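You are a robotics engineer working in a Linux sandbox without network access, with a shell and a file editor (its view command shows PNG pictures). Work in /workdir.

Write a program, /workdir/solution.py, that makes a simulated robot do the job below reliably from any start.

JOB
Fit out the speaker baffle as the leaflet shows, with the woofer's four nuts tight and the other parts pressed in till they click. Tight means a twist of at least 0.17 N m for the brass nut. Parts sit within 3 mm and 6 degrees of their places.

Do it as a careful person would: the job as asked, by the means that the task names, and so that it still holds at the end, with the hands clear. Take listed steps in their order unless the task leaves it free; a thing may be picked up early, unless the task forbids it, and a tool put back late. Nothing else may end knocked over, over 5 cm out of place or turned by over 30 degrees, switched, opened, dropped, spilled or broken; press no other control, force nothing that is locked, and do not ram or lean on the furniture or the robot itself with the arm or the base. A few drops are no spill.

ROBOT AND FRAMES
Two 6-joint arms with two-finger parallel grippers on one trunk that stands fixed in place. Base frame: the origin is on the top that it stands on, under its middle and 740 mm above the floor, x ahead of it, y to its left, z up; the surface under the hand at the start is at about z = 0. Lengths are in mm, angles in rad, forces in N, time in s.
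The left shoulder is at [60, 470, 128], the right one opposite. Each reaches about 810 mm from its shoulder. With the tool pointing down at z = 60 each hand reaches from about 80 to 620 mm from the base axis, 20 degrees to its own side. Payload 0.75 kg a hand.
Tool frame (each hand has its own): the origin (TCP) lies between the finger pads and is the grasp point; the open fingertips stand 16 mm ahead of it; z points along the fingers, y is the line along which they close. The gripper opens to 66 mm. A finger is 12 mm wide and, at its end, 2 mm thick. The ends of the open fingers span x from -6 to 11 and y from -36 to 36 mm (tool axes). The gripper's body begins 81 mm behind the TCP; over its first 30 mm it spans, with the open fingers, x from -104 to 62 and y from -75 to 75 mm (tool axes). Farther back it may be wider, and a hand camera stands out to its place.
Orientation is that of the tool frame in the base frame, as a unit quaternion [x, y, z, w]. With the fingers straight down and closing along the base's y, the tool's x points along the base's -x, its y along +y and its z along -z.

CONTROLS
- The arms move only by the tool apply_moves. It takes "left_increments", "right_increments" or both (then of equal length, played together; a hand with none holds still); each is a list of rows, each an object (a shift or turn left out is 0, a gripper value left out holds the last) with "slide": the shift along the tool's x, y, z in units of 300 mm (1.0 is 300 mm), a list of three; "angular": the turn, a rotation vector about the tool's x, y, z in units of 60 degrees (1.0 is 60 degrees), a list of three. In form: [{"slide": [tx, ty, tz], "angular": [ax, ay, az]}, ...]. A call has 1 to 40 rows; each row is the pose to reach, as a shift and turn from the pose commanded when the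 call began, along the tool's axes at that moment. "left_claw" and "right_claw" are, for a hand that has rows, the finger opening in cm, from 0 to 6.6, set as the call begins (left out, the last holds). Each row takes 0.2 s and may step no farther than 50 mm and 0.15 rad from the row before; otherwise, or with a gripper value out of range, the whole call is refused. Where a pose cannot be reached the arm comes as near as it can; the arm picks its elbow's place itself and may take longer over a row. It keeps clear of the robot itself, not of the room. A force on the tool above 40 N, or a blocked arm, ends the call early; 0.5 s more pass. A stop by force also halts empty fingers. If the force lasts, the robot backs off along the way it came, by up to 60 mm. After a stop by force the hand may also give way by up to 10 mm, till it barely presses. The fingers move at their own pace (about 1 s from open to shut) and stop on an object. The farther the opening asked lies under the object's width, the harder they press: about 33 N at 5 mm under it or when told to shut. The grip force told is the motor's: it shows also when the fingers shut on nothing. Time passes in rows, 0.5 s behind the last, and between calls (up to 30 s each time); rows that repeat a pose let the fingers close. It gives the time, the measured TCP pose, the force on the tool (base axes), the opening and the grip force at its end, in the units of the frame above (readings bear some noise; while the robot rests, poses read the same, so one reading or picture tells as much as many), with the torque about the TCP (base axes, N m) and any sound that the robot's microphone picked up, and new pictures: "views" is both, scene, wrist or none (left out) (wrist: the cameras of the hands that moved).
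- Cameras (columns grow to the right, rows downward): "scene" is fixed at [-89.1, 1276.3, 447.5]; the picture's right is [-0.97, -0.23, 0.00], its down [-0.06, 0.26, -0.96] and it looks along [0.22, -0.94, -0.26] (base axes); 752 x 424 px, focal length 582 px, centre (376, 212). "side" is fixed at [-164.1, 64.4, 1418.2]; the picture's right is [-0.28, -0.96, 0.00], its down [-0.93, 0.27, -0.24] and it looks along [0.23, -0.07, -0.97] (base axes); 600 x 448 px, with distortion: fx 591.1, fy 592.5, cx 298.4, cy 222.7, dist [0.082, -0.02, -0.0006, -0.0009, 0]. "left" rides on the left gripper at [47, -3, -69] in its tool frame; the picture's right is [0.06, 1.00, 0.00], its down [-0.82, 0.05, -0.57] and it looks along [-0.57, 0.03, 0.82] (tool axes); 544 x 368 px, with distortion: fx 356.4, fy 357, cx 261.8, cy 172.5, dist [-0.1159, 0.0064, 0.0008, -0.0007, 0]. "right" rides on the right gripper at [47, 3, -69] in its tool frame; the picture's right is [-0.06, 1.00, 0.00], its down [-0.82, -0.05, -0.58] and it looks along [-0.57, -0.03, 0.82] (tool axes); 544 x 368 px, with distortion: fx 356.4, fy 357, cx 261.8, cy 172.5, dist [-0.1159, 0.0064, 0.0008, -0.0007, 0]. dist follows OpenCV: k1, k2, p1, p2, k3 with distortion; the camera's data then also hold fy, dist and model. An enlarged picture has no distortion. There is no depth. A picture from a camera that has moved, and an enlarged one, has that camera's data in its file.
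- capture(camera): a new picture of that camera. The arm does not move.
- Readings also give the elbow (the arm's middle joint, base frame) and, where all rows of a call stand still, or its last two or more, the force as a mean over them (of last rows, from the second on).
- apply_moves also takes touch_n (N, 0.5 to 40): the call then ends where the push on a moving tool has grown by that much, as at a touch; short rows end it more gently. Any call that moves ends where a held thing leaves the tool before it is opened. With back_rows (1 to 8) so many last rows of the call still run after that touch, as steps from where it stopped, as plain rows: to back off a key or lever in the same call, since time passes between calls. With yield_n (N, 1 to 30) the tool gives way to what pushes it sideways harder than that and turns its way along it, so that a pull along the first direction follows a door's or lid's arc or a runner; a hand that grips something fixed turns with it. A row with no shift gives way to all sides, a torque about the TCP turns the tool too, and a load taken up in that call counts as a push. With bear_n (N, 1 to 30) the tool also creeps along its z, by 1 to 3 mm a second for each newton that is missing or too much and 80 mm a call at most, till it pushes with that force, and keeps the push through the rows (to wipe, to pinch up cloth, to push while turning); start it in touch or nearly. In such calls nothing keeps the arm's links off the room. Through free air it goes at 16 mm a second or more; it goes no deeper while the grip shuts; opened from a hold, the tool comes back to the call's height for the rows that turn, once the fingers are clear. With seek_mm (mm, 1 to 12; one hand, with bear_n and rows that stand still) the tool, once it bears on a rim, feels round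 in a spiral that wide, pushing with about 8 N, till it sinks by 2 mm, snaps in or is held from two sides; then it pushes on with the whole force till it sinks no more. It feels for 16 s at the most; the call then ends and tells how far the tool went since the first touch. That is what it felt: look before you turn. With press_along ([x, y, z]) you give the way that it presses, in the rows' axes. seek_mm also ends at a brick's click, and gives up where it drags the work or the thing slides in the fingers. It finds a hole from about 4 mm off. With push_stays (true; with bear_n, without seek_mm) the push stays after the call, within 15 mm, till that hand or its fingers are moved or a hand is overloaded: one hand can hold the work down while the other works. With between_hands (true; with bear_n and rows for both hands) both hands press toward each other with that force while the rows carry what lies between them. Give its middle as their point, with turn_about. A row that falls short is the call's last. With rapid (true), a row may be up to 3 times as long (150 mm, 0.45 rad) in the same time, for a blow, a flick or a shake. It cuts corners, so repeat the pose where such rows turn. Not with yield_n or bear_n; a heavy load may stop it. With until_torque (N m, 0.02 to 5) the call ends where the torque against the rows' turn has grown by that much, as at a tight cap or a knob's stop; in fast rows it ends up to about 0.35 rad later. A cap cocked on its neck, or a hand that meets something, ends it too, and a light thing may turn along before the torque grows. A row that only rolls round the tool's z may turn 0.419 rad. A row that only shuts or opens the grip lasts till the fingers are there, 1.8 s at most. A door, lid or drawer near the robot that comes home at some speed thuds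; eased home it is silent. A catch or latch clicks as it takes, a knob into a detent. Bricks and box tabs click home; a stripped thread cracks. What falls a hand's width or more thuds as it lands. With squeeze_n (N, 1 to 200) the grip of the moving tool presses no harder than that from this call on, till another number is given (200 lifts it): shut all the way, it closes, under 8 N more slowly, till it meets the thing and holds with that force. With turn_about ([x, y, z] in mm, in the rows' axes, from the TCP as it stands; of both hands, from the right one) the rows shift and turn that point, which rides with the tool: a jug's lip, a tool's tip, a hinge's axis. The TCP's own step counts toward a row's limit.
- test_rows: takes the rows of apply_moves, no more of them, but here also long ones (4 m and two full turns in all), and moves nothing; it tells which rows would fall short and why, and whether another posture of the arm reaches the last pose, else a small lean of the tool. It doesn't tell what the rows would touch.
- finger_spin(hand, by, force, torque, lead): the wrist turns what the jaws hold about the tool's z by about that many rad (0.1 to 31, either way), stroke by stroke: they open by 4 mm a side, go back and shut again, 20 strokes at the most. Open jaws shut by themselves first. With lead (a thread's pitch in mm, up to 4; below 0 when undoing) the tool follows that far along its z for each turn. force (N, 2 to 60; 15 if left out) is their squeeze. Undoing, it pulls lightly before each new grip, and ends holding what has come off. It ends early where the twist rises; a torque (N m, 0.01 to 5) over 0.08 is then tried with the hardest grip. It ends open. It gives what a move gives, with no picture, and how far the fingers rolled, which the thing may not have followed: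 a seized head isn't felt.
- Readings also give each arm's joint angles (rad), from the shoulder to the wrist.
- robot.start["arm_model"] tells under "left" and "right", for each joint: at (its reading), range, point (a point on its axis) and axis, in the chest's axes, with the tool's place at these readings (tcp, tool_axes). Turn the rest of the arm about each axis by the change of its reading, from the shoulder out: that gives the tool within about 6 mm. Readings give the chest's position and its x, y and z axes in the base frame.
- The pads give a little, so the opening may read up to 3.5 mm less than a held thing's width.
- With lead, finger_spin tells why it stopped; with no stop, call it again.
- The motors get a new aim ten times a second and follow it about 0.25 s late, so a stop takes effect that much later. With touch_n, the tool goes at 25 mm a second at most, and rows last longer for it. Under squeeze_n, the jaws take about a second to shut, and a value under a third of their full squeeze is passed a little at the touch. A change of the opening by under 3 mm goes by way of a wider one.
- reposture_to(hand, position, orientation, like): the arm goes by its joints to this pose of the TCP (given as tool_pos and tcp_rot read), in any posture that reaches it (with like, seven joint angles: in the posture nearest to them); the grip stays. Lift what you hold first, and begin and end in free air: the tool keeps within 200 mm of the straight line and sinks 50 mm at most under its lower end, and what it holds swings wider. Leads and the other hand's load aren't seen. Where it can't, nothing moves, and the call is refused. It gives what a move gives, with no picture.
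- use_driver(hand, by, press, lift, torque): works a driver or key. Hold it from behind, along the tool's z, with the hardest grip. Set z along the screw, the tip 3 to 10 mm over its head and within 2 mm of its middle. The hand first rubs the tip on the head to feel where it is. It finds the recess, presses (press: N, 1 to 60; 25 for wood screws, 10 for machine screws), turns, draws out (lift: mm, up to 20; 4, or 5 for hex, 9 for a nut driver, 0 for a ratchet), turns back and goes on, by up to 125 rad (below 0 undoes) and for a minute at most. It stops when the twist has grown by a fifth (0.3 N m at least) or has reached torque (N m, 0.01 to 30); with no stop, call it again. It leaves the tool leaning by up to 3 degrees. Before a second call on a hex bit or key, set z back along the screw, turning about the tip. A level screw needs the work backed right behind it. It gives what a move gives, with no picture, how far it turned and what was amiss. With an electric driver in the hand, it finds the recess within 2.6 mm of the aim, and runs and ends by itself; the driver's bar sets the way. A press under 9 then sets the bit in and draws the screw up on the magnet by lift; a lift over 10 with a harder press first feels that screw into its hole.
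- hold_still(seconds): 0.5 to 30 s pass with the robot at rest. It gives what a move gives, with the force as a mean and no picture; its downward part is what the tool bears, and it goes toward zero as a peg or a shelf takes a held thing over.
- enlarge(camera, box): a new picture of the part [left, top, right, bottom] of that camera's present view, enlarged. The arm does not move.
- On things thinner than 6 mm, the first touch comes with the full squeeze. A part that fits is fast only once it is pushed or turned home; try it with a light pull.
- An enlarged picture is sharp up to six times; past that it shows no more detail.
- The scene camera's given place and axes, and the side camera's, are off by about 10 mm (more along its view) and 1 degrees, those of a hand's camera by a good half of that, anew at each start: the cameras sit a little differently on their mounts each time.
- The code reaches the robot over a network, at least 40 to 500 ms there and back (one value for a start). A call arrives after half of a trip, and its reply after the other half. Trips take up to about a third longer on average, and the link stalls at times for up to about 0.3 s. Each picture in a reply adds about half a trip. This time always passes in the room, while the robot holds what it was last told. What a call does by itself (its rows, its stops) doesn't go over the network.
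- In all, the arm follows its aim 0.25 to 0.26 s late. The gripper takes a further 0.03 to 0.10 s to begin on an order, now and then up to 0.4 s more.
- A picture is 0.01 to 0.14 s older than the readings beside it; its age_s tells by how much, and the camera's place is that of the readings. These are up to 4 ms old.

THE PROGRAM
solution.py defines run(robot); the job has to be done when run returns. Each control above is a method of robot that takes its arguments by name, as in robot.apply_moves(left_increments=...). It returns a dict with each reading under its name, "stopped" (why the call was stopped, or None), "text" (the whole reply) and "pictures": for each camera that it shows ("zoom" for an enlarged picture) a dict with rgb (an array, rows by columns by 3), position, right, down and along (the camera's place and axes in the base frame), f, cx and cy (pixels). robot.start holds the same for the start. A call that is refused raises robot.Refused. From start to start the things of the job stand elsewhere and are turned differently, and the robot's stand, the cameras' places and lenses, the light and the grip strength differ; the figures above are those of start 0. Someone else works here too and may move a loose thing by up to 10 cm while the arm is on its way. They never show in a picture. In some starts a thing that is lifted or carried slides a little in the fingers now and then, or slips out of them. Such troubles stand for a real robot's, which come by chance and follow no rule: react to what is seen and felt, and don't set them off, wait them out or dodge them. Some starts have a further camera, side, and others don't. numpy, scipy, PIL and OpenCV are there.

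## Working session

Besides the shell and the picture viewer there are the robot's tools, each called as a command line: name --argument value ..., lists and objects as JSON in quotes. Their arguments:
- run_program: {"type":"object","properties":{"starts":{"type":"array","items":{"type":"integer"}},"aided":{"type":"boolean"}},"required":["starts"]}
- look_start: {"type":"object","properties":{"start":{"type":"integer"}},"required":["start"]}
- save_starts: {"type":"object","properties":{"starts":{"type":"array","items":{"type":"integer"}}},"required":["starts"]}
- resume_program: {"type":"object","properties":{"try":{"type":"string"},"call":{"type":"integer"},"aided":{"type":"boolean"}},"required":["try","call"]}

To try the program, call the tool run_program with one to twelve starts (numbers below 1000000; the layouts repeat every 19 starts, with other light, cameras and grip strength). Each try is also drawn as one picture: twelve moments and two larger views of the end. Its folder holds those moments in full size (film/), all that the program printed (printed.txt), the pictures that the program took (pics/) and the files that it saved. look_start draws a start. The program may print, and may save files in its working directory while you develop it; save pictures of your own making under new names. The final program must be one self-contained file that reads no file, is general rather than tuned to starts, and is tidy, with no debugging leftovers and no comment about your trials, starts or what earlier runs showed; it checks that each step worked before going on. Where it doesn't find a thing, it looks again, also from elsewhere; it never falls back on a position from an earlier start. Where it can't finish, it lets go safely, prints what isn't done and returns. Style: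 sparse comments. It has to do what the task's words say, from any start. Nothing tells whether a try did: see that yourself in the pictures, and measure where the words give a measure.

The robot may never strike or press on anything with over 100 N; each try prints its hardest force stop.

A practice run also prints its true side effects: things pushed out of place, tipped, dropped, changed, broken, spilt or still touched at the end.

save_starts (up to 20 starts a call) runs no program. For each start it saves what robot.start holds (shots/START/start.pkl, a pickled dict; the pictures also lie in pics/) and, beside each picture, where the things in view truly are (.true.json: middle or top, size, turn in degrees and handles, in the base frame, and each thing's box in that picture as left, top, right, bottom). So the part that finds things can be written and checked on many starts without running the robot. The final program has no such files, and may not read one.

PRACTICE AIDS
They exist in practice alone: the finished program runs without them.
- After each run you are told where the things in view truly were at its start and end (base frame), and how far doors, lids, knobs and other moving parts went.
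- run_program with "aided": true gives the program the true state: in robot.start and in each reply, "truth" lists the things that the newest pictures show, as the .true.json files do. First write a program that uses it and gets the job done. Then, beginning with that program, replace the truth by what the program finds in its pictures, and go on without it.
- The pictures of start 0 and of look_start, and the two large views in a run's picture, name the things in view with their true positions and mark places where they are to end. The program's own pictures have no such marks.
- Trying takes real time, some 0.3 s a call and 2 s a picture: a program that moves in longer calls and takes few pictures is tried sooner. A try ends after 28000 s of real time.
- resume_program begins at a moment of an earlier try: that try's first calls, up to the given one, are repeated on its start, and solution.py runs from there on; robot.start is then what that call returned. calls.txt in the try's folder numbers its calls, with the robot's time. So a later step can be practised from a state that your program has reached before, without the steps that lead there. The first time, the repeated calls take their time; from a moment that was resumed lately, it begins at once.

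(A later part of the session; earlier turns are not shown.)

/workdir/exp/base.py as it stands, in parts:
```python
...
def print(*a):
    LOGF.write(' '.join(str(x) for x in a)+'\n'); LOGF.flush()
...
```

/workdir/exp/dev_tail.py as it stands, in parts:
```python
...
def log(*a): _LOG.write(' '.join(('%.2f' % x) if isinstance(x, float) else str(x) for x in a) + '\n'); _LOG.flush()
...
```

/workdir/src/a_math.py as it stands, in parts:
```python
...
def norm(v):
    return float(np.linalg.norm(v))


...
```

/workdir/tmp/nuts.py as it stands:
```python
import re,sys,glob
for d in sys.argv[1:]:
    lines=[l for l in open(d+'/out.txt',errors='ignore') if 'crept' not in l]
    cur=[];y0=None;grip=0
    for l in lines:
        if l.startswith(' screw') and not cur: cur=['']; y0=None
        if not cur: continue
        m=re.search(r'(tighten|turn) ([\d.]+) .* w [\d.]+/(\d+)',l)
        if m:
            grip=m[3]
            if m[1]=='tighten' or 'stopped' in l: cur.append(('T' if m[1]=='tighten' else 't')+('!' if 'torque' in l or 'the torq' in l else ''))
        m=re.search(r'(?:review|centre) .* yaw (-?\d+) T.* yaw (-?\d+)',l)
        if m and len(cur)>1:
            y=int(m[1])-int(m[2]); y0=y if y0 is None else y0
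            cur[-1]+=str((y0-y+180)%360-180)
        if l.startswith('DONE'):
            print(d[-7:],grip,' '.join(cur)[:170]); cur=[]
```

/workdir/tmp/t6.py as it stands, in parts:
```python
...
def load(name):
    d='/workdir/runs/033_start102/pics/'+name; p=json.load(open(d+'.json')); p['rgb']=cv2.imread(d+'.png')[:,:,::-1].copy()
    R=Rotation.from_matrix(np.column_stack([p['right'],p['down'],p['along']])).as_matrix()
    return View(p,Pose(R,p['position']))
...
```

run_program --starts '[102,110,111,112,113,114,115,116,117,118]' --aided true

```text
start 102: the program ran to its end; ended at 1568 s after 823 calls; force stops 0; side effects: none; picture: runs/034_start102/film.png
truly, at the start (base frame, mm): speaker baffle middle [315.0, -20.0, 29.0], turned -90.0 degrees; woofer middle [375.0, 245.0, 38.0], turned -86.0 degrees; brass nut middle [467.0, 30.0, 9.0], turned 39.0 degrees; brass nut middle [172.0, 261.0, 9.0], turned -127.0 degrees; brass nut middle [146.0, 317.0, 9.0], turned -111.0 degrees; brass nut middle [313.0, 389.0, 9.0], turned -134.0 degrees; tweeter middle [413.0, -315.0, 25.0], turned -90.0 degrees; port tube middle [223.0, -478.0, 18.0], turned -172.0 degrees; crossover board middle [342.0, -240.0, 22.0], turned -90.0 degrees; large coil middle [338.0, -351.0, 20.0], turned -123.0 degrees; small coil middle [286.0, -414.0, 13.0], turned -167.0 degrees; large capacitor middle [399.0, -383.0, 26.0], turned 17.0 degrees; small capacitor middle [213.0, -355.0, 22.0], turned 162.0 degrees; resistor middle [165.0, -126.0, 8.0], turned -161.0 degrees; red t-shirt middle [538.0, 468.0, 50.0]; laundry tub middle [535.0, 473.0, 40.0], turned -90.0 degrees
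truly, at the end (base frame, mm): speaker baffle middle [314.0, -16.0, 29.0], turned -90.0 degrees; woofer middle [314.0, 66.0, 62.0], turned -90.0 degrees; brass nut middle [367.0, 13.0, 44.0], turned -39.0 degrees; brass nut middle [261.0, 119.0, 44.0], turned -154.0 degrees; brass nut middle [261.0, 13.0, 44.0], turned -160.0 degrees; brass nut middle [367.0, 119.0, 44.0], turned 168.0 degrees; tweeter middle [302.0, -50.0, 39.0], turned -48.0 degrees; port tube middle [374.0, -58.0, 52.0], turned -6.0 degrees; crossover board middle [314.0, -135.0, 46.0], turned -90.0 degrees; large coil middle [378.0, -135.0, 56.0], turned -146.0 degrees; small coil middle [332.0, -135.0, 54.0], turned -44.0 degrees; large capacitor middle [295.0, -135.0, 62.0], turned -39.0 degrees; small capacitor middle [266.0, -135.0, 58.0], turned 158.0 degrees; resistor middle [239.0, -135.0, 52.0], turned -90.0 degrees; blue t-shirt middle [545.0, -514.0, 60.0]; red t-shirt middle [538.0, 468.0, 50.0]
Trying again, because the woofer has moved.
Trying again, because the woofer is not where it was.
Trying again, because the left hand was stopped (stopped in row 1 (left hand): the held thing left the tool; the commanded pose is now the measured one).
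Trying again, because the left hand was stopped (stopped in row 23 (left hand): the held thing left the tool; the commanded pose is now the measured one).
Trying again, because the brass nut is not where it was.
The baffle is fitted out.

start 110: the program ran to its end; ended at 1860 s after 946 calls; force stops 0; side effects: none; picture: runs/034_start110/film.png
truly, at the start (base frame, mm): speaker baffle middle [315.0, -220.0, 29.0], turned -90.0 degrees; woofer middle [346.0, 86.0, 38.0], turned -2.0 degrees; brass nut middle [452.0, -65.0, 18.0], turned 117.0 degrees; brass nut middle [219.0, 92.0, 18.0], turned -170.0 degrees; brass nut middle [277.0, 249.0, 9.0], turned 98.0 degrees; brass nut middle [128.0, 115.0, 9.0], turned 157.0 degrees; tweeter middle [462.0, -331.0, 23.0], turned -12.0 degrees; port tube middle [305.0, -618.0, 33.0], turned 11.0 degrees; crossover board middle [342.0, -440.0, 22.0], turned -90.0 degrees; large coil middle [344.0, -530.0, 20.0], turned -145.0 degrees; small coil middle [278.0, -505.0, 18.0], turned -90.0 degrees; large capacitor middle [216.0, -628.0, 17.0], turned -10.0 degrees; small capacitor middle [474.0, -417.0, 8.0], turned -84.0 degrees; resistor middle [161.0, -600.0, 8.0], turned 101.0 degrees; speaker board middle [330.0, -220.0, 5.0], turned -90.0 degrees; red t-shirt middle [538.0, 268.0, 50.0]
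truly, at the end (base frame, mm): speaker baffle middle [311.0, -221.0, 29.0], turned -89.0 degrees; woofer middle [310.0, -138.0, 62.0], turned -89.0 degrees; brass nut middle [364.0, -191.0, 44.0], turned 80.0 degrees; brass nut middle [256.0, -87.0, 44.0], turned 137.0 degrees; brass nut middle [362.0, -85.0, 44.0], turned 34.0 degrees; brass nut middle [258.0, -193.0, 44.0], turned 85.0 degrees; tweeter middle [300.0, -255.0, 39.0], turned -160.0 degrees; port tube middle [372.0, -262.0, 52.0], turned 87.0 degrees; crossover board middle [313.0, -340.0, 46.0], turned -89.0 degrees; large coil middle [377.0, -339.0, 56.0], turned -113.0 degrees; small coil middle [331.0, -340.0, 54.0], turned -58.0 degrees; large capacitor middle [294.0, -340.0, 62.0], turned 65.0 degrees; small capacitor middle [265.0, -341.0, 58.0], turned 23.0 degrees; resistor middle [238.0, -341.0, 52.0], turned -89.0 degrees; speaker board middle [330.0, -220.0, 5.0], turned -90.0 degrees; red t-shirt middle [538.0, 268.0, 50.0]
Trying again, because the woofer has moved.
Trying again, because the woofer is not where it was.
Trying again, because the right hand was stopped (stopped in row 9 (right hand): the held thing left the tool; the commanded pose is now the measured one).
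Trying again, because the brass nut is not where it was.
The baffle is fitted out.

start 111: the program ran to its end; ended at 1259 s after 760 calls; force stops 0; side effects: none; picture: runs/034_start111/film.png
truly, at the start (base frame, mm): speaker baffle middle [315.0, 180.0, 29.0], turned -90.0 degrees; woofer middle [375.0, 445.0, 38.0], turned -86.0 degrees; brass nut middle [350.0, 556.0, 18.0], turned 152.0 degrees; brass nut middle [129.0, 78.0, 9.0], turned -6.0 degrees; brass nut middle [478.0, 281.0, 9.0], turned -130.0 degrees; brass nut middle [253.0, 492.0, 18.0], turned -87.0 degrees; tweeter middle [463.0, 66.0, 23.0], turned -95.0 degrees; port tube middle [126.0, -177.0, 33.0], turned -105.0 degrees; crossover board middle [342.0, -40.0, 22.0], turned -90.0 degrees; large coil middle [342.0, -110.0, 20.0], turned -90.0 degrees; small coil middle [272.0, -263.0, 9.0], turned -92.0 degrees; large capacitor middle [262.0, -225.0, 11.0], turned -177.0 degrees; small capacitor middle [289.0, -155.0, 22.0], turned 160.0 degrees; resistor middle [334.0, -166.0, 17.0], turned -154.0 degrees; speaker board middle [330.0, 180.0, 5.0], turned -90.0 degrees; blue t-shirt middle [545.0, -314.0, 60.0]
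truly, at the end (base frame, mm): speaker baffle middle [312.0, 181.0, 29.0], turned -91.0 degrees; woofer middle [313.0, 262.0, 62.0], turned -91.0 degrees; brass nut middle [366.0, 315.0, 44.0], turned -158.0 degrees; brass nut middle [259.0, 210.0, 44.0], turned -17.0 degrees; brass nut middle [365.0, 209.0, 44.0], turned -63.0 degrees; brass nut middle [260.0, 316.0, 44.0], turned -144.0 degrees; tweeter middle [300.0, 147.0, 39.0], turned -114.0 degrees; port tube middle [372.0, 138.0, 52.0], turned -60.0 degrees; crossover board middle [311.0, 62.0, 46.0], turned -90.0 degrees; large coil middle [375.0, 61.0, 56.0], turned -81.0 degrees; small coil middle [329.0, 61.0, 54.0], turned -124.0 degrees; large capacitor middle [292.0, 62.0, 62.0], turned 115.0 degrees; small capacitor middle [263.0, 62.0, 58.0], turned -160.0 degrees; resistor middle [236.0, 62.0, 52.0], turned -91.0 degrees; speaker board middle [330.0, 180.0, 5.0], turned -90.0 degrees; blue t-shirt middle [545.0, -314.0, 60.0]
The baffle is fitted out.

start 112: the program ran to its end; ended at 1501 s after 896 calls; force stops 0; side effects: none; picture: runs/034_start112/film.png
truly, at the start (base frame, mm): speaker baffle middle [315.0, -220.0, 29.0], turned -90.0 degrees; woofer middle [345.0, 54.0, 38.0], turned -178.0 degrees; brass nut middle [137.0, -208.0, 9.0], turned -100.0 degrees; brass nut middle [103.0, 161.0, 9.0], turned -83.0 degrees; brass nut middle [282.0, 236.0, 9.0], turned 90.0 degrees; brass nut middle [237.0, 63.0, 18.0], turned -76.0 degrees; tweeter middle [413.0, -515.0, 25.0], turned -90.0 degrees; port tube middle [251.0, -708.0, 33.0], turned 49.0 degrees; crossover board middle [342.0, -440.0, 22.0], turned -90.0 degrees; large coil middle [305.0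, -516.0, 20.0], turned -12.0 degrees; small coil middle [97.0, -584.0, 9.0], turned 15.0 degrees; large capacitor middle [339.0, -578.0, 26.0], turned -14.0 degrees; small capacitor middle [186.0, -542.0, 8.0], turned -98.0 degrees; resistor middle [295.0, -580.0, 17.0], turned 87.0 degrees; red t-shirt middle [538.0, 268.0, 50.0]; laundry tub middle [535.0, 273.0, 40.0], turned -90.0 degrees
truly, at the end (base frame, mm): speaker baffle middle [308.0, -228.0, 29.0], turned -88.0 degrees; woofer middle [306.0, -146.0, 62.0], turned -178.0 degrees; brass nut middle [360.0, -198.0, 44.0], turned -155.0 degrees; brass nut middle [254.0, -201.0, 44.0], turned -122.0 degrees; brass nut middle [357.0, -92.0, 44.0], turned -16.0 degrees; brass nut middle [251.0, -95.0, 44.0], turned -100.0 degrees; tweeter middle [297.0, -262.0, 39.0], turned -33.0 degrees; port tube middle [369.0, -268.0, 52.0], turned 131.0 degrees; crossover board middle [312.0, -347.0, 46.0], turned -88.0 degrees; large coil middle [375.0, -345.0, 56.0], turned 18.0 degrees; small coil middle [330.0, -347.0, 54.0], turned 94.0 degrees; large capacitor middle [293.0, -348.0, 62.0], turned 89.0 degrees; small capacitor middle [264.0, -348.0, 58.0], turned -69.0 degrees; resistor middle [237.0, -349.0, 52.0], turned -88.0 degrees; speaker board middle [330.0, -220.0, 5.0], turned -90.0 degrees; red t-shirt middle [538.0, 268.0, 50.0]
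Trying again, because the right hand fell short.
Trying again, because there is no way to grasp the small capacitor.
The baffle is fitted out.

start 113: the program ran to its end; ended at 1275 s after 840 calls; force stops 0; side effects: none; picture: runs/034_start113/film.png
truly, at the start (base frame, mm): speaker baffle middle [265.0, 230.0, 29.0], turned -90.0 degrees; woofer middle [325.0, 495.0, 38.0], turned -86.0 degrees; brass nut middle [124.0, 600.0, 9.0], turned -128.0 degrees; brass nut middle [248.0, 633.0, 9.0], turned -77.0 degrees; brass nut middle [317.0, 596.0, 18.0], turned -172.0 degrees; brass nut middle [48.0, 644.0, 9.0], turned 10.0 degrees; tweeter middle [255.0, -227.0, 16.0], turned 90.0 degrees; port tube middle [173.0, -232.0, 18.0], turned -180.0 degrees; crossover board middle [292.0, 10.0, 22.0], turned -90.0 degrees; large coil middle [292.0, -60.0, 20.0], turned -90.0 degrees; small coil middle [180.0, -106.0, 18.0], turned -166.0 degrees; large capacitor middle [245.0, -118.0, 26.0], turned -90.0 degrees; small capacitor middle [383.0, 62.0, 22.0], turned 165.0 degrees; resistor middle [108.0, 275.0, 8.0], turned -71.0 degrees; blue t-shirt middle [495.0, -264.0, 60.0]; laundry tub middle [485.0, -263.0, 40.0], turned -90.0 degrees
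truly, at the end (base frame, mm): speaker baffle middle [258.0, 233.0, 29.0], turned -89.0 degrees; woofer middle [258.0, 315.0, 62.0], turned -180.0 degrees; brass nut middle [204.0, 367.0, 44.0], turned 124.0 degrees; brass nut middle [205.0, 261.0, 44.0], turned 152.0 degrees; brass nut middle [311.0, 262.0, 44.0], turned -137.0 degrees; brass nut middle [310.0, 368.0, 44.0], turned -154.0 degrees; tweeter middle [247.0, 199.0, 39.0], turned 94.0 degrees; port tube middle [319.0, 191.0, 52.0], turned 34.0 degrees; crossover board middle [260.0, 114.0, 46.0], turned -89.0 degrees; large coil middle [324.0, 114.0, 56.0], turned -70.0 degrees; small coil middle [278.0, 114.0, 54.0], turned -133.0 degrees; large capacitor middle [241.0, 114.0, 62.0], turned -46.0 degrees; small capacitor middle [212.0, 113.0, 58.0], turned -174.0 degrees; resistor middle [185.0, 113.0, 52.0], turned -89.0 degrees; speaker board middle [281.0, 229.0, 5.0], turned -90.0 degrees; blue t-shirt middle [495.0, -264.0, 60.0]
Trying again, because the woofer has moved.
Trying again, because the woofer is not where it was.
The baffle is fitted out.

start 114: the program ran to its end; ended at 1089 s after 808 calls; force stops 0; side effects: none; picture: runs/034_start114/film.png
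truly, at the start (base frame, mm): speaker baffle middle [315.0, 80.0, 29.0], turned -90.0 degrees; woofer middle [375.0, 345.0, 38.0], turned -86.0 degrees; brass nut middle [196.0, 457.0, 10.0], turned -167.0 degrees; brass nut middle [141.0, 351.0, 9.0], turned 54.0 degrees; brass nut middle [258.0, 485.0, 9.0], turned -165.0 degrees; brass nut middle [260.0, 382.0, 18.0], turned -78.0 degrees; tweeter middle [121.0, -329.0, 16.0], turned -14.0 degrees; port tube middle [314.0, -362.0, 33.0], turned -6.0 degrees; crossover board middle [342.0, -140.0, 22.0], turned -90.0 degrees; large coil middle [342.0, -210.0, 20.0], turned -90.0 degrees; small coil middle [250.0, -274.0, 18.0], turned -165.0 degrees; large capacitor middle [357.0, -285.0, 26.0], turned 50.0 degrees; small capacitor middle [439.0, -3.0, 22.0], turned 18.0 degrees; resistor middle [136.0, -248.0, 8.0], turned 1.0 degrees; speaker board middle [330.0, 80.0, 5.0], turned -90.0 degrees; speaker leaflet middle [580.0, 50.0, 133.0], turned -93.0 degrees
truly, at the end (base frame, mm): speaker baffle middle [314.0, 83.0, 29.0], turned -90.0 degrees; woofer middle [314.0, 165.0, 62.0], turned -90.0 degrees; brass nut middle [261.0, 112.0, 44.0], turned 94.0 degrees; brass nut middle [367.0, 112.0, 44.0], turned 32.0 degrees; brass nut middle [367.0, 218.0, 44.0], turned -174.0 degrees; brass nut middle [261.0, 218.0, 44.0], turned -136.0 degrees; tweeter middle [301.0, 49.0, 39.0], turned -9.0 degrees; port tube middle [373.0, 41.0, 52.0], turned 43.0 degrees; crossover board middle [313.0, -36.0, 46.0], turned -90.0 degrees; large coil middle [377.0, -36.0, 56.0], turned -72.0 degrees; small coil middle [331.0, -36.0, 54.0], turned 176.0 degrees; large capacitor middle [293.0, -36.0, 62.0], turned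 -23.0 degrees; small capacitor middle [265.0, -36.0, 58.0], turned -7.0 degrees; resistor middle [238.0, -36.0, 52.0], turned 90.0 degrees; blue t-shirt middle [545.0, -414.0, 60.0]; laundry tub middle [535.0, -413.0, 40.0], turned -90.0 degrees
The baffle is fitted out.

start 115: the program ran to its end; ended at 1503 s after 896 calls; force stops 0; side effects: none; picture: runs/034_start115/film.png
truly, at the start (base frame, mm): speaker baffle middle [315.0, 30.0, 29.0], turned -90.0 degrees; woofer middle [375.0, 295.0, 38.0], turned -86.0 degrees; brass nut middle [477.0, 150.0, 11.0], turned -87.0 degrees; brass nut middle [196.0, 389.0, 10.0], turned -9.0 degrees; brass nut middle [316.0, 465.0, 9.0], turned -83.0 degrees; brass nut middle [288.0, 390.0, 18.0], turned -157.0 degrees; tweeter middle [413.0, -265.0, 25.0], turned -90.0 degrees; port tube middle [393.0, -338.0, 42.0], turned -83.0 degrees; crossover board middle [342.0, -190.0, 22.0], turned -90.0 degrees; large coil middle [342.0, -260.0, 20.0], turned -90.0 degrees; small coil middle [273.0, -368.0, 9.0], turned -169.0 degrees; large capacitor middle [237.0, -440.0, 17.0], turned 165.0 degrees; small capacitor middle [166.0, -366.0, 13.0], turned -60.0 degrees; resistor middle [182.0, -324.0, 6.0], turned -66.0 degrees; speaker board middle [330.0, 30.0, 5.0], turned -90.0 degrees; blue t-shirt middle [545.0, -464.0, 60.0]
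truly, at the end (base frame, mm): speaker baffle middle [315.0, 30.0, 29.0], turned -90.0 degrees; woofer middle [316.0, 112.0, 62.0], turned -90.0 degrees; brass nut middle [262.0, 166.0, 44.0], turned 42.0 degrees; brass nut middle [262.0, 60.0, 44.0], turned -37.0 degrees; brass nut middle [368.0, 165.0, 44.0], turned -163.0 degrees; brass nut middle [368.0, 59.0, 44.0], turned 162.0 degrees; tweeter middle [303.0, -4.0, 39.0], turned -57.0 degrees; port tube middle [374.0, -12.0, 52.0], turned 60.0 degrees; crossover board middle [314.0, -89.0, 46.0], turned -90.0 degrees; large coil middle [378.0, -89.0, 56.0], turned -83.0 degrees; small coil middle [332.0, -89.0, 54.0], turned 147.0 degrees; large capacitor middle [295.0, -88.0, 62.0], turned 179.0 degrees; small capacitor middle [266.0, -88.0, 58.0], turned -71.0 degrees; resistor middle [239.0, -88.0, 52.0], turned -91.0 degrees; red t-shirt middle [538.0, 518.0, 50.0]; blue t-shirt middle [545.0, -464.0, 60.0]
Trying again, because the port tube is not where it was.
The baffle is fitted out.

start 116: the program ran to its end; ended at 1384 s after 816 calls; force stops 0; side effects: none; picture: runs/034_start116/film.png
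truly, at the start (base frame, mm): speaker baffle middle [265.0, 30.0, 29.0], turned -90.0 degrees; woofer middle [325.0, 295.0, 38.0], turned -86.0 degrees; brass nut middle [128.0, 54.0, 9.0], turned 87.0 degrees; brass nut middle [269.0, 431.0, 9.0], turned -26.0 degrees; brass nut middle [84.0, 348.0, 9.0], turned 20.0 degrees; brass nut middle [230.0, 386.0, 18.0], turned -118.0 degrees; tweeter middle [363.0, -265.0, 25.0], turned -90.0 degrees; port tube middle [315.0, -325.0, 42.0], turned -90.0 degrees; crossover board middle [292.0, -190.0, 22.0], turned -90.0 degrees; large coil middle [238.0, -364.0, 16.0], turned 42.0 degrees; small coil middle [253.0, -257.0, 18.0], turned -128.0 degrees; large capacitor middle [435.0, -135.0, 11.0], turned 91.0 degrees; small capacitor middle [10.0, -306.0, 13.0], turned 118.0 degrees; resistor middle [162.0, -369.0, 6.0], turned -152.0 degrees; speaker board middle [280.0, 30.0, 5.0], turned -90.0 degrees; blue t-shirt middle [495.0, -464.0, 60.0]
truly, at the end (base frame, mm): speaker baffle middle [262.0, 32.0, 29.0], turned -91.0 degrees; woofer middle [265.0, 114.0, 62.0], turned -92.0 degrees; brass nut middle [213.0, 168.0, 44.0], turned 55.0 degrees; brass nut middle [319.0, 166.0, 44.0], turned 20.0 degrees; brass nut middle [210.0, 62.0, 44.0], turned 8.0 degrees; brass nut middle [316.0, 60.0, 44.0], turned 166.0 degrees; tweeter middle [250.0, -2.0, 39.0], turned -67.0 degrees; port tube middle [321.0, -12.0, 52.0], turned -114.0 degrees; crossover board middle [260.0, -87.0, 46.0], turned -91.0 degrees; large coil middle [324.0, -89.0, 56.0], turned 14.0 degrees; small coil middle [278.0, -88.0, 54.0], turned -136.0 degrees; large capacitor middle [240.0, -87.0, 62.0], turned -1.0 degrees; small capacitor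 middle [212.0, -86.0, 58.0], turned 49.0 degrees; resistor middle [185.0, -85.0, 52.0], turned 89.0 degrees; red t-shirt middle [488.0, 518.0, 50.0]; blue t-shirt middle [495.0, -464.0, 60.0]
Trying again, because there is no way to grasp the resistor.
The baffle is fitted out.

start 117: the program ran to its end; ended at 1469 s after 967 calls; force stops 0; side effects: none; picture: runs/034_start117/film.png
truly, at the start (base frame, mm): speaker baffle middle [265.0, 180.0, 29.0], turned -90.0 degrees; woofer middle [325.0, 445.0, 38.0], turned -86.0 degrees; brass nut middle [197.0, 478.0, 18.0], turned -2.0 degrees; brass nut middle [65.0, 607.0, 9.0], turned 178.0 degrees; brass nut middle [389.0, 272.0, 18.0], turned -170.0 degrees; brass nut middle [247.0, 555.0, 18.0], turned 121.0 degrees; tweeter middle [363.0, -115.0, 25.0], turned -90.0 degrees; port tube middle [33.0, -198.0, 33.0], turned -130.0 degrees; crossover board middle [292.0, -40.0, 22.0], turned -90.0 degrees; large coil middle [250.0, -314.0, 11.0], turned 149.0 degrees; small coil middle [302.0, -135.0, 18.0], turned -127.0 degrees; large capacitor middle [245.0, -168.0, 26.0], turned -90.0 degrees; small capacitor middle [192.0, -226.0, 13.0], turned -140.0 degrees; resistor middle [303.0, -184.0, 17.0], turned 159.0 degrees; speaker leaflet middle [534.0, 215.0, 133.0], turned -93.0 degrees; speaker board middle [280.0, 180.0, 5.0], turned -90.0 degrees
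truly, at the end (base frame, mm): speaker baffle middle [262.0, 183.0, 29.0], turned -90.0 degrees; woofer middle [262.0, 264.0, 62.0], turned -90.0 degrees; brass nut middle [208.0, 318.0, 44.0], turned -80.0 degrees; brass nut middle [314.0, 318.0, 44.0], turned 35.0 degrees; brass nut middle [315.0, 212.0, 44.0], turned 132.0 degrees; brass nut middle [209.0, 212.0, 44.0], turned 15.0 degrees; tweeter middle [250.0, 149.0, 39.0], turned -67.0 degrees; port tube middle [322.0, 141.0, 52.0], turned 83.0 degrees; crossover board middle [263.0, 64.0, 46.0], turned -90.0 degrees; large coil middle [327.0, 64.0, 56.0], turned -180.0 degrees; small coil middle [281.0, 64.0, 54.0], turned -144.0 degrees; large capacitor middle [244.0, 63.0, 62.0], turned -124.0 degrees; small capacitor middle [215.0, 64.0, 58.0], turned -174.0 degrees; resistor middle [188.0, 64.0, 52.0], turned -90.0 degrees; blue t-shirt middle [495.0, -314.0, 60.0]; laundry tub middle [485.0, -313.0, 40.0], turned -90.0 degrees
Trying again, because the baffle was seen too seldom.
Trying again, because the woofer has moved.
The baffle is fitted out.

start 118: the program ran to its end; ended at 1353 s after 753 calls; force stops 0; side effects: none; picture: runs/034_start118/film.png
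truly, at the start (base frame, mm): speaker baffle middle [315.0, 180.0, 29.0], turned -90.0 degrees; woofer middle [375.0, 445.0, 38.0], turned -86.0 degrees; brass nut middle [274.0, 474.0, 18.0], turned -124.0 degrees; brass nut middle [167.0, 608.0, 9.0], turned 11.0 degrees; brass nut middle [215.0, 555.0, 18.0], turned -1.0 degrees; brass nut middle [327.0, 542.0, 18.0], turned 109.0 degrees; tweeter middle [413.0, -115.0, 25.0], turned -90.0 degrees; port tube middle [249.0, -180.0, 42.0], turned 77.0 degrees; crossover board middle [342.0, -40.0, 22.0], turned -90.0 degrees; large coil middle [244.0, -280.0, 11.0], turned 130.0 degrees; small coil middle [119.0, -162.0, 9.0], turned 118.0 degrees; large capacitor middle [338.0, -195.0, 26.0], turned 39.0 degrees; small capacitor middle [451.0, 60.0, 22.0], turned -50.0 degrees; resistor middle [70.0, -184.0, 8.0], turned -97.0 degrees; blue t-shirt middle [545.0, -314.0, 60.0]; speaker board middle [330.0, 180.0, 5.0], turned -90.0 degrees
truly, at the end (base frame, mm): speaker baffle middle [312.0, 182.0, 29.0], turned -89.0 degrees; woofer middle [311.0, 264.0, 62.0], turned -90.0 degrees; brass nut middle [257.0, 316.0, 44.0], turned -179.0 degrees; brass nut middle [363.0, 318.0, 44.0], turned -103.0 degrees; brass nut middle [258.0, 210.0, 44.0], turned -123.0 degrees; brass nut middle [364.0, 212.0, 44.0], turned -18.0 degrees; tweeter middle [300.0, 148.0, 39.0], turned -40.0 degrees; port tube middle [372.0, 141.0, 52.0], turned 148.0 degrees; crossover board middle [313.0, 63.0, 46.0], turned -89.0 degrees; large coil middle [377.0, 64.0, 56.0], turned 150.0 degrees; small coil middle [331.0, 63.0, 54.0], turned 90.0 degrees; large capacitor middle [294.0, 62.0, 62.0], turned 75.0 degrees; small capacitor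 middle [265.0, 63.0, 58.0], turned -18.0 degrees; resistor middle [238.0, 62.0, 52.0], turned -89.0 degrees; speaker board middle [331.0, 179.0, 5.0], turned -90.0 degrees; blue t-shirt middle [545.0, -314.0, 60.0]
Trying again, because the left hand was stopped (stopped in row 11 (left hand): the held thing left the tool; the commanded pose is now the measured one).
Trying again, because the tweeter is not where it was.
The baffle is fitted out.
```

```bash
cd /workdir; python3 tmp/nuts.py runs/034_* | awk '{printf "%s | ", $0} NR%4==0 {print ""}' | sed 's/start//g' | cut -c1-200; for s in 112 116; do echo "== $s"; grep -av "crept\|stroke from\|  turn \|tighten" runs/034_start$s/out.txt | grep -a -B6 -A5 SETBACK | cut -c1-210; done; echo "== 117"; head -4 runs/034_start117/out.txt | cut -c1-260
```

```text
tart102 33  t!0 T!13 T! | tart102 33  t!0 T!14 T! | tart102 33  t!0 T!11 T! | tart102 32  t!0 T!7 T! | 
tart110 33  t!0 T!7 T! | tart110 34  t!0 T!4 T! | tart110 33  t!0 T!13 T! | tart110 33  t!0 T!1 T! | 
tart111 29  t!0 T t!20 T!21 T! | tart111 29  t!0 T t!14 T!14 T! | tart111 29  t!0 T t!7 T!7 T! | tart111 29  t!0 T t!4 T!5 T! | 
tart112 30  t!0 T!10 T! | tart112 30  t!0 T!9 T! | tart112 30  t!0 T!3 T! | tart112 30  t!0 T!9 T! | 
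tart113 29  t!0 T!18 T! | tart113 29  t!0 T!7 T! | tart113 29  t!0 T!11 T! | tart113 29  t!0 T!10 T! | 
tart114 33  t!0 T!11 T! | tart114 33  t!0 T!9 T! | tart114 33  t!0 T!13 T! | tart114 33  t!0 T!6 T! | 
tart115 27  t!0 T t!6 T7 t!7 T! | tart115 27  t!0 T!1 T! | tart115 27  t!0 T!14 T! | tart115 27  t!0 T t!13 T t!14 T! | 
tart116 33  t!0 T!7 T! | tart116 33  t!0 T!13 T! | tart116 33  t!0 T!6 T! | tart116 33  t!0 T!6 T! | 
tart117 33  t!0 T!8 T! | tart117 33  t!0 T!10 T! | tart117 33  t!0 T!21 T! | tart117 33  t!0 T!6 T! | 
tart118 33  t!0 T!16 T! | tart118 33  t!0 T!7 T! | tart118 33  t!0 T!3 T! | tart118 34  t!0 T!18 T! | 
== 112
 review [-0.6  0.4  0.1] tilt 0.22 0.89 247 T[312, -347, 46] tilt 0 yaw -88 T[308, -228, 29] tilt 0 yaw -88
DONE large coil clicks 4 1170.80
 recognise small coil moved [-0.3 -0.4 -0.9] foot [ 103.3 -584.9   -0.6] tilt 0.40 0.81 187
  truth T[97, -584, 9] tilt 0 yaw 15 1181.30
small coil right final 5.03 lean 12.00 to [ 0.  17.9 11. ] tilt 0.00 t 1181.30
 before grasp [-0.3 -0.  -0.2 -0.1 -0.1 -0. ] 0.69 191 T[97, -584, 9] tilt 0 yaw 15
SETBACK the right hand fell short 1192.10 
 recognise small coil moved [-0.1 -0.3  0.1] foot [ 102.9 -585.3   -0.7] tilt 0.27 0.73 166
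  truth T[97, -584, 9] tilt 0 yaw 15 1200.30
small coil right final 7.60 lean 24.00 to [ 0.  17.9 11. ] tilt 0.00 t 1200.30
 before grasp [ 0.2  0.   0.2  0.   0.  -0. ] 0.92 107 T[97, -584, 9] tilt 0 yaw 15
 gripped 28.40 of 30 [-0.5 -0.4  1.2] F[ 2.2 -3.1  6.3] Mz 0.05 w 28.4/30 t 1213 
--
 review [-0.2 -0.   0.3] tilt 0.07 0.81 146 T[237, -349, 54] tilt 0 yaw -88 T[308, -228, 29] tilt 0 yaw -88
 carrier [0.4 0.1 0.2] yaw -88.05 z 9.75 tilt [0. 0.] 0.78 933 0.81 343
 review [-0.3 -0.1  0.3] tilt 0.14 0.81 145 T[237, -349, 54] tilt 0 yaw -88 T[308, -228, 29] tilt 0 yaw -88
DONE resistor clicks 6 1317.30
 recognise small capacitor moved [ 0.7 -0.6 -1.4] foot [ 205.9 -544.1    5.8] tilt 89.88 0.64 145
  truth T[186, -542, 8] tilt 90 yaw -98 1326.70
SETBACK there is no way to grasp the small capacitor 1326.70 
 recognise small capacitor moved [-0.9  0.9  1.4] foot [ 205.  -543.1    7.1] tilt 89.79 0.63 120
  truth T[186, -542, 8] tilt 90 yaw -98 1339.90
small capacitor right relay 10.47 lean 128.00 to [ 214.6 -652.     8. ] tilt 90.00 t 1339.90
 before grasp [-0.7  0.1  0.   0.   0.2 -1.2] 0.66 117 T[186, -542, 8] tilt 90 yaw -98
 gripped 14.70 of 16 [ 1.5 -0.3  0.8] F[ 3.3 -1.3  2.2] Mz -0.02 w 14.7/30 t 1353 
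== 116
 review [0.1 0.1 1.5] tilt 0.36 0.85 201 T[278, -88, 55] tilt 0 yaw -136 T[263, 32, 29] tilt 0 yaw -91
 carrier [ 0.6 -0.2 -0.2] yaw -91.00 z 10.36 tilt [0. 0.] 0.75 921 0.81 152
 review [0.1 0.1 1.7] tilt 0.29 0.83 199 T[278, -88, 55] tilt 0 yaw -136 T[263, 32, 29] tilt 0 yaw -91
DONE small coil clicks 5 1114.80
 recognise resistor moved [ 0.4  0.6 -0.5] foot [ 169.6 -362.5    5.9] tilt 90.02 0.70 132
  truth T[162, -369, 6] tilt 90 yaw -152 1121.40
SETBACK there is no way to grasp the resistor 1121.40 
 recognise resistor moved [0.1 0.  0.1] foot [ 169.6 -362.4    6. ] tilt 89.99 0.70 132
  truth T[162, -369, 6] tilt 90 yaw -152 1133.30
resistor right relay 9.65 lean 89.99 to [ 121.5 -250.5    6. ] tilt 89.99 t 1133.30
 before grasp [ 0.1  0.1 -0.1 -0.  -0.   0.2] 0.90 83 T[162, -369, 6] tilt 90 yaw -152
 gripped 14.00 of 15 [ 1.7 -0.7  0.1] F[ 4.3  1.1 14. ] Mz 0.02 w 14.0/33 t 1148 
== 117
sights [] shots ['l', 'l', 'l', 'l', 'l', 'l', 'l', 'l', 'l', 'l', 'l', 'l', 'l', 'l', 'l', 'l', 'l', 'l', 'l', 'l', 'l', 'r', 'r', 'r', 'r', 'r', 'r', 'r', 'r', 'r', 'r', 'r', 'r', 'r', 'r']
SETBACK the baffle was seen too seldom 138.80 
sights ['l', 'l', 'l', 'l', 'l', 'l', 'l', 'l', 'l', 'l', 'r', 'r', 'r', 'r', 'r'] shots ['l', 'l', 'l', 'l', 'l', 'l', 'l', 'l', 'l', 'l', 'l', 'l', 'l', 'l', 'l', 'l', 'l', 'r', 'r', 'r', 'r', 'r', 'r', 'r', 'r', 'r', 'r']
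misfit 1.60 37.57
```

```bash
cd /workdir; cat > tmp/t7.py <<'E'
import pickle,re
for run,t0,t1 in (('034_start116',1115,1146),('034_start112',1318,1350)):
    L=pickle.load(open('/workdir/runs/'+run+'/log.pkl','rb')); t=0; print(run)
    for i,(n,k,r) in enumerate(L):
        t=r.get('time',t)
        if t0<t<t1: print(i,n,t,[x[0] for x in k if 'incr' in x],r['text'][:170].replace('\n',' ') if n=='test_rows' else r.get('right_tool_pos'))
E
python3 tmp/t7.py | cut -c1-230; grep -a -A14 "SETBACK there is no way" runs/034_start116/out.txt runs/034_start112/out.txt | grep -av crept | grep -a "relay\|final\|set down" | cut -c1-190; grep -ac "no way to grasp" runs/0[23]*/out.txt | grep -v ":0"
```

```text
034_start116
647 apply_moves 1121.4 ['r'] [162.6, -349.5, 77.0]
648 enlarge 1121.4 [] None
649 test_rows 1121.4 ['r'] right hand would fall short: row 2 (row 2: the arm would meet the robot's body; short by 3.0 mm and 0.192 rad; another posture of the arm reaches the last pose)
650 test_rows 1121.4 ['r'] right hand would fall short: row 2, 3, 4, 5, 6 (row 2: the arm would meet the robot's body; short by 5.0 mm and 0.279 rad; no clear posture reaches the last pose from her
651 test_rows 1121.4 ['r'] right hand would fall short: row 2, 3, 4, 5, 6 (row 2: the arm would meet the robot's body; short by 11.0 mm and 0.471 rad; no clear posture reaches the last pose from he
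652 test_rows 1121.4 ['r'] right hand would fall short: row 2, 3, 4, 5, 6 (row 2: the arm would meet the robot's body; short by 11.0 mm and 0.471 rad; no clear posture reaches the last pose from he
653 test_rows 1121.4 ['r'] right hand would fall short: row 2, 3, 4, 5, 6 (row 2: the arm would meet the robot's body; short by 10.0 mm and 0.873 rad; no clear posture reaches the last pose from he
654 test_rows 1121.4 ['r'] right hand would fall short: row 3, 4, 5, 6 (row 3: the arm would meet the robot's body; short by 7.0 mm and 0.14 rad; no clear posture reaches the last pose from here)
655 test_rows 1121.4 ['r'] right hand would fall short: row 1, 2, 3, 4, 5, 6 (row 1: the arm would meet the robot's body; short by 1.0 mm and 0.07 rad; no clear posture reaches the last pose from h
656 test_rows 1121.4 ['r'] right hand would fall short: row 2, 3, 4, 5, 6 (row 2: the arm would meet the robot's body; short by 10.0 mm and 0.873 rad; no clear posture reaches the last pose from he
657 apply_moves 1128.5 ['r'] [161.8, -350.8, 75.7]
658 apply_moves 1130.2 ['r'] [162.7, -349.3, 116.7]
659 test_rows 1130.2 ['r'] every row is in reach
660 test_rows 1130.2 ['r'] right hand would fall short: row 4, 5, 6 (row 4: joint 6 at its end (1 is at the shoulder); short by 2.0 mm and 1.955 rad; no clear posture reaches the last pose from her
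661 test_rows 1130.2 ['r'] right hand would fall short: row 5, 6 (row 5: the arm would meet the robot's body; short by 46.0 mm and 0.0 rad; no clear posture reaches the last pose from here)
662 test_rows 1130.2 ['r'] right hand would fall short: row 4, 5, 6 (row 4: joint 6 at its end (1 is at the shoulder); short by 2.0 mm and 2.478 rad; no clear posture reaches the last pose from her
663 test_rows 1130.2 ['r'] right hand would fall short: row 4, 5, 6 (row 4: joint 6 at its end (1 is at the shoulder); short by 2.0 mm and 1.955 rad; no clear posture reaches the last pose from her
664 apply_moves 1133.3 ['r'] [162.2, -349.5, 75.6]
665 enlarge 1133.3 [] None
666 test_rows 1133.3 ['r'] right hand would fall short: row 1, 2, 3, 4, 5, 6 (row 1: the arm would meet the robot's body; short by 5.0 mm and 0.314 rad; no clear posture reaches the last pose from 
667 test_rows 1133.3 ['r'] right hand would fall short: row 1, 2, 3, 4, 5, 6 (row 1: the arm would meet the robot's body; short by 3.0 mm and 0.314 rad; no clear posture reaches the last pose from 
668 test_rows 1133.3 ['r'] right hand would fall short: row 1, 2, 3, 4, 5, 6 (row 1: the arm would meet the robot's body; short by 5.0 mm and 0.314 rad; no clear posture reaches the last pose from 
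669 test_rows 1133.3 ['r'] right hand would fall short: row 3, 4, 5, 6 (row 3: the arm would meet the robot's body; short by 9.0 mm and 0.157 rad; no clear posture reaches the last pose from here)
670 apply_moves 1144.8 ['r'] [168.4, -372.0, 46.2]
671 capture 1144.8 [] None
034_start112
781 apply_moves 1326.7 ['r'] [192.8, -532.1, 61.8]
782 enlarge 1326.7 [] None
783 test_rows 1326.7 ['r'] right hand would fall short: row 2, 3, 4, 5, 6 (row 2: the arm would meet the robot's body; short by 9.0 mm and 0.559 rad; another posture of the arm reaches the last pos
784 test_rows 1326.7 ['r'] right hand would fall short: row 6 (row 6: the arm would meet the robot's body; short by 12.0 mm and 0.0 rad; no clear posture reaches the last pose from here; it does wi
785 test_rows 1326.7 ['r'] right hand would fall short: row 6 (row 6: the arm would meet the robot's body; short by 35.0 mm and 0.0 rad; no clear posture reaches the last pose from here; it does wi
786 apply_moves 1330.2 ['r'] [191.9, -532.5, 61.0]
787 apply_moves 1332.2 ['r'] [193.9, -532.2, 116.1]
788 test_rows 1332.2 ['r'] every row is in reach
789 test_rows 1332.2 ['r'] right hand would fall short: row 6 (row 6: the arm would meet the robot's body; short by 15.0 mm and 0.0 rad; no clear posture reaches the last pose from here; it does wi
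790 test_rows 1332.2 ['r'] right hand would fall short: row 6 (row 6: the arm would meet the robot's body; short by 37.0 mm and 0.0 rad; no clear posture reaches the last pose from here; it does wi
791 apply_moves 1339.9 ['r'] [192.8, -546.4, 63.9]
792 enlarge 1339.9 [] None
793 test_rows 1339.9 ['r'] every row is in reach
794 test_rows 1339.9 ['r'] right hand would fall short: row 1, 2, 3, 4, 5, 6 (row 1: the arm would meet the robot's body; short by 8.0 mm and 0.384 rad; no clear posture reaches the last pose from 
795 test_rows 1339.9 ['r'] right hand would fall short: row 1, 2, 3, 4, 5, 6 (row 1: the arm would meet the robot's body; short by 8.0 mm and 0.419 rad; no clear posture reaches the last pose from 
796 test_rows 1339.9 ['r'] right hand would fall short: row 1, 2, 3, 4, 5, 6 (row 1: the arm would meet the robot's body; short by 8.0 mm and 0.384 rad; no clear posture reaches the last pose from 
797 test_rows 1339.9 ['r'] right hand would fall short: row 1, 2, 3, 4, 5, 6 (row 1: the arm would meet the robot's body; short by 8.0 mm and 0.419 rad; no clear posture reaches the last pose from 
798 test_rows 1339.9 ['r'] right hand would fall short: row 1, 2, 3, 4, 5, 6 (row 1: the arm would meet the robot's body; short by 9.0 mm and 0.401 rad; no clear posture reaches the last pose from 
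799 test_rows 1339.9 ['r'] right hand would fall short: row 1, 2, 3, 4, 5, 6 (row 1: the arm would meet the robot's body; short by 9.0 mm and 0.401 rad; no clear posture reaches the last pose from 
800 apply_moves 1346.8 ['r'] [200.9, -551.2, 46.6]
801 capture 1346.8 [] None
802 apply_moves 1348.3 ['r'] [200.3, -549.0, 48.5]
runs/034_start116/out.txt-resistor right relay 9.65 lean 89.99 to [ 121.5 -250.5    6. ] tilt 89.99 t 1133.30
runs/034_start116/out.txt- set down [ 0.1 -0.7 -1.7] F[ 0.7 -1.2  9.9] Mz -0.05 w 13.9/33 t 1156 
runs/034_start116/out.txt-resistor right relay 6.99 lean 40.00 to [ 129.  -250.7    0. ] tilt 0.00 t 1164.00
runs/034_start116/out.txt- set down [ 0.1  0.8 -0.3] F[1.  1.7 2.5] Mz 0.05 w 38.9/33 t 1190 
runs/034_start112/out.txt-small capacitor right relay 10.47 lean 128.00 to [ 214.6 -652.     8. ] tilt 90.00 t 1339.90
runs/034_start112/out.txt- set down [-0.1  0.1  0.4] F[0.9 2.5 1.6] Mz 0.06 w 14.7/29 t 1368 
runs/034_start112/out.txt-small capacitor right relay 8.59 lean 40.00 to [ 217.9 -639.9    0. ] tilt 0.00 t 1380.50
runs/034_start112/out.txt- set down [-1.9  1.7 -1.2] F[ 0.5 -0.1  2.3] Mz -0.01 w 14.9/30 t 1406 
runs/024_start40/out.txt:10
runs/024_start53/out.txt:8
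runs/028_start71/out.txt:5
runs/034_start112/out.txt:1
runs/034_start116/out.txt:1
```

```bash
cd /workdir; cat > tmp/t8.py <<'E'
import pickle,re,glob,collections,numpy as np
c=collections.Counter()
for f in sorted(glob.glob('/workdir/runs/034_*/log.pkl')+glob.glob('/workdir/runs/032_*/log.pkl')):
    for n,k,r in pickle.load(open(f,'rb')):
        if n!='test_rows': continue
        a=np.array([x['angular'] for x in list(k.values())[0]]); wrap=np.linalg.norm(np.diff(a,axis=0),axis=1).max()>3
        m=re.search(r'\(row (\d+): ([a-z0-9 \']+)',r['text'])
        c[('wrapped' if wrap else 'plain', 'ok' if not m else ('way ' if int(m.group(1))<=4 else 'goal ')+m.group(2)[:22])]+=1
for k,v in sorted(c.items()): print(k,v)
E
python3 tmp/t8.py
```

```text
('plain', 'goal the arm would meet the') 429
('plain', 'ok') 290
('plain', 'way the arm would meet the') 181
('wrapped', 'goal the arm would meet the') 2
('wrapped', 'way joint 6 at its end ') 206
('wrapped', 'way the arm would meet the') 10
```

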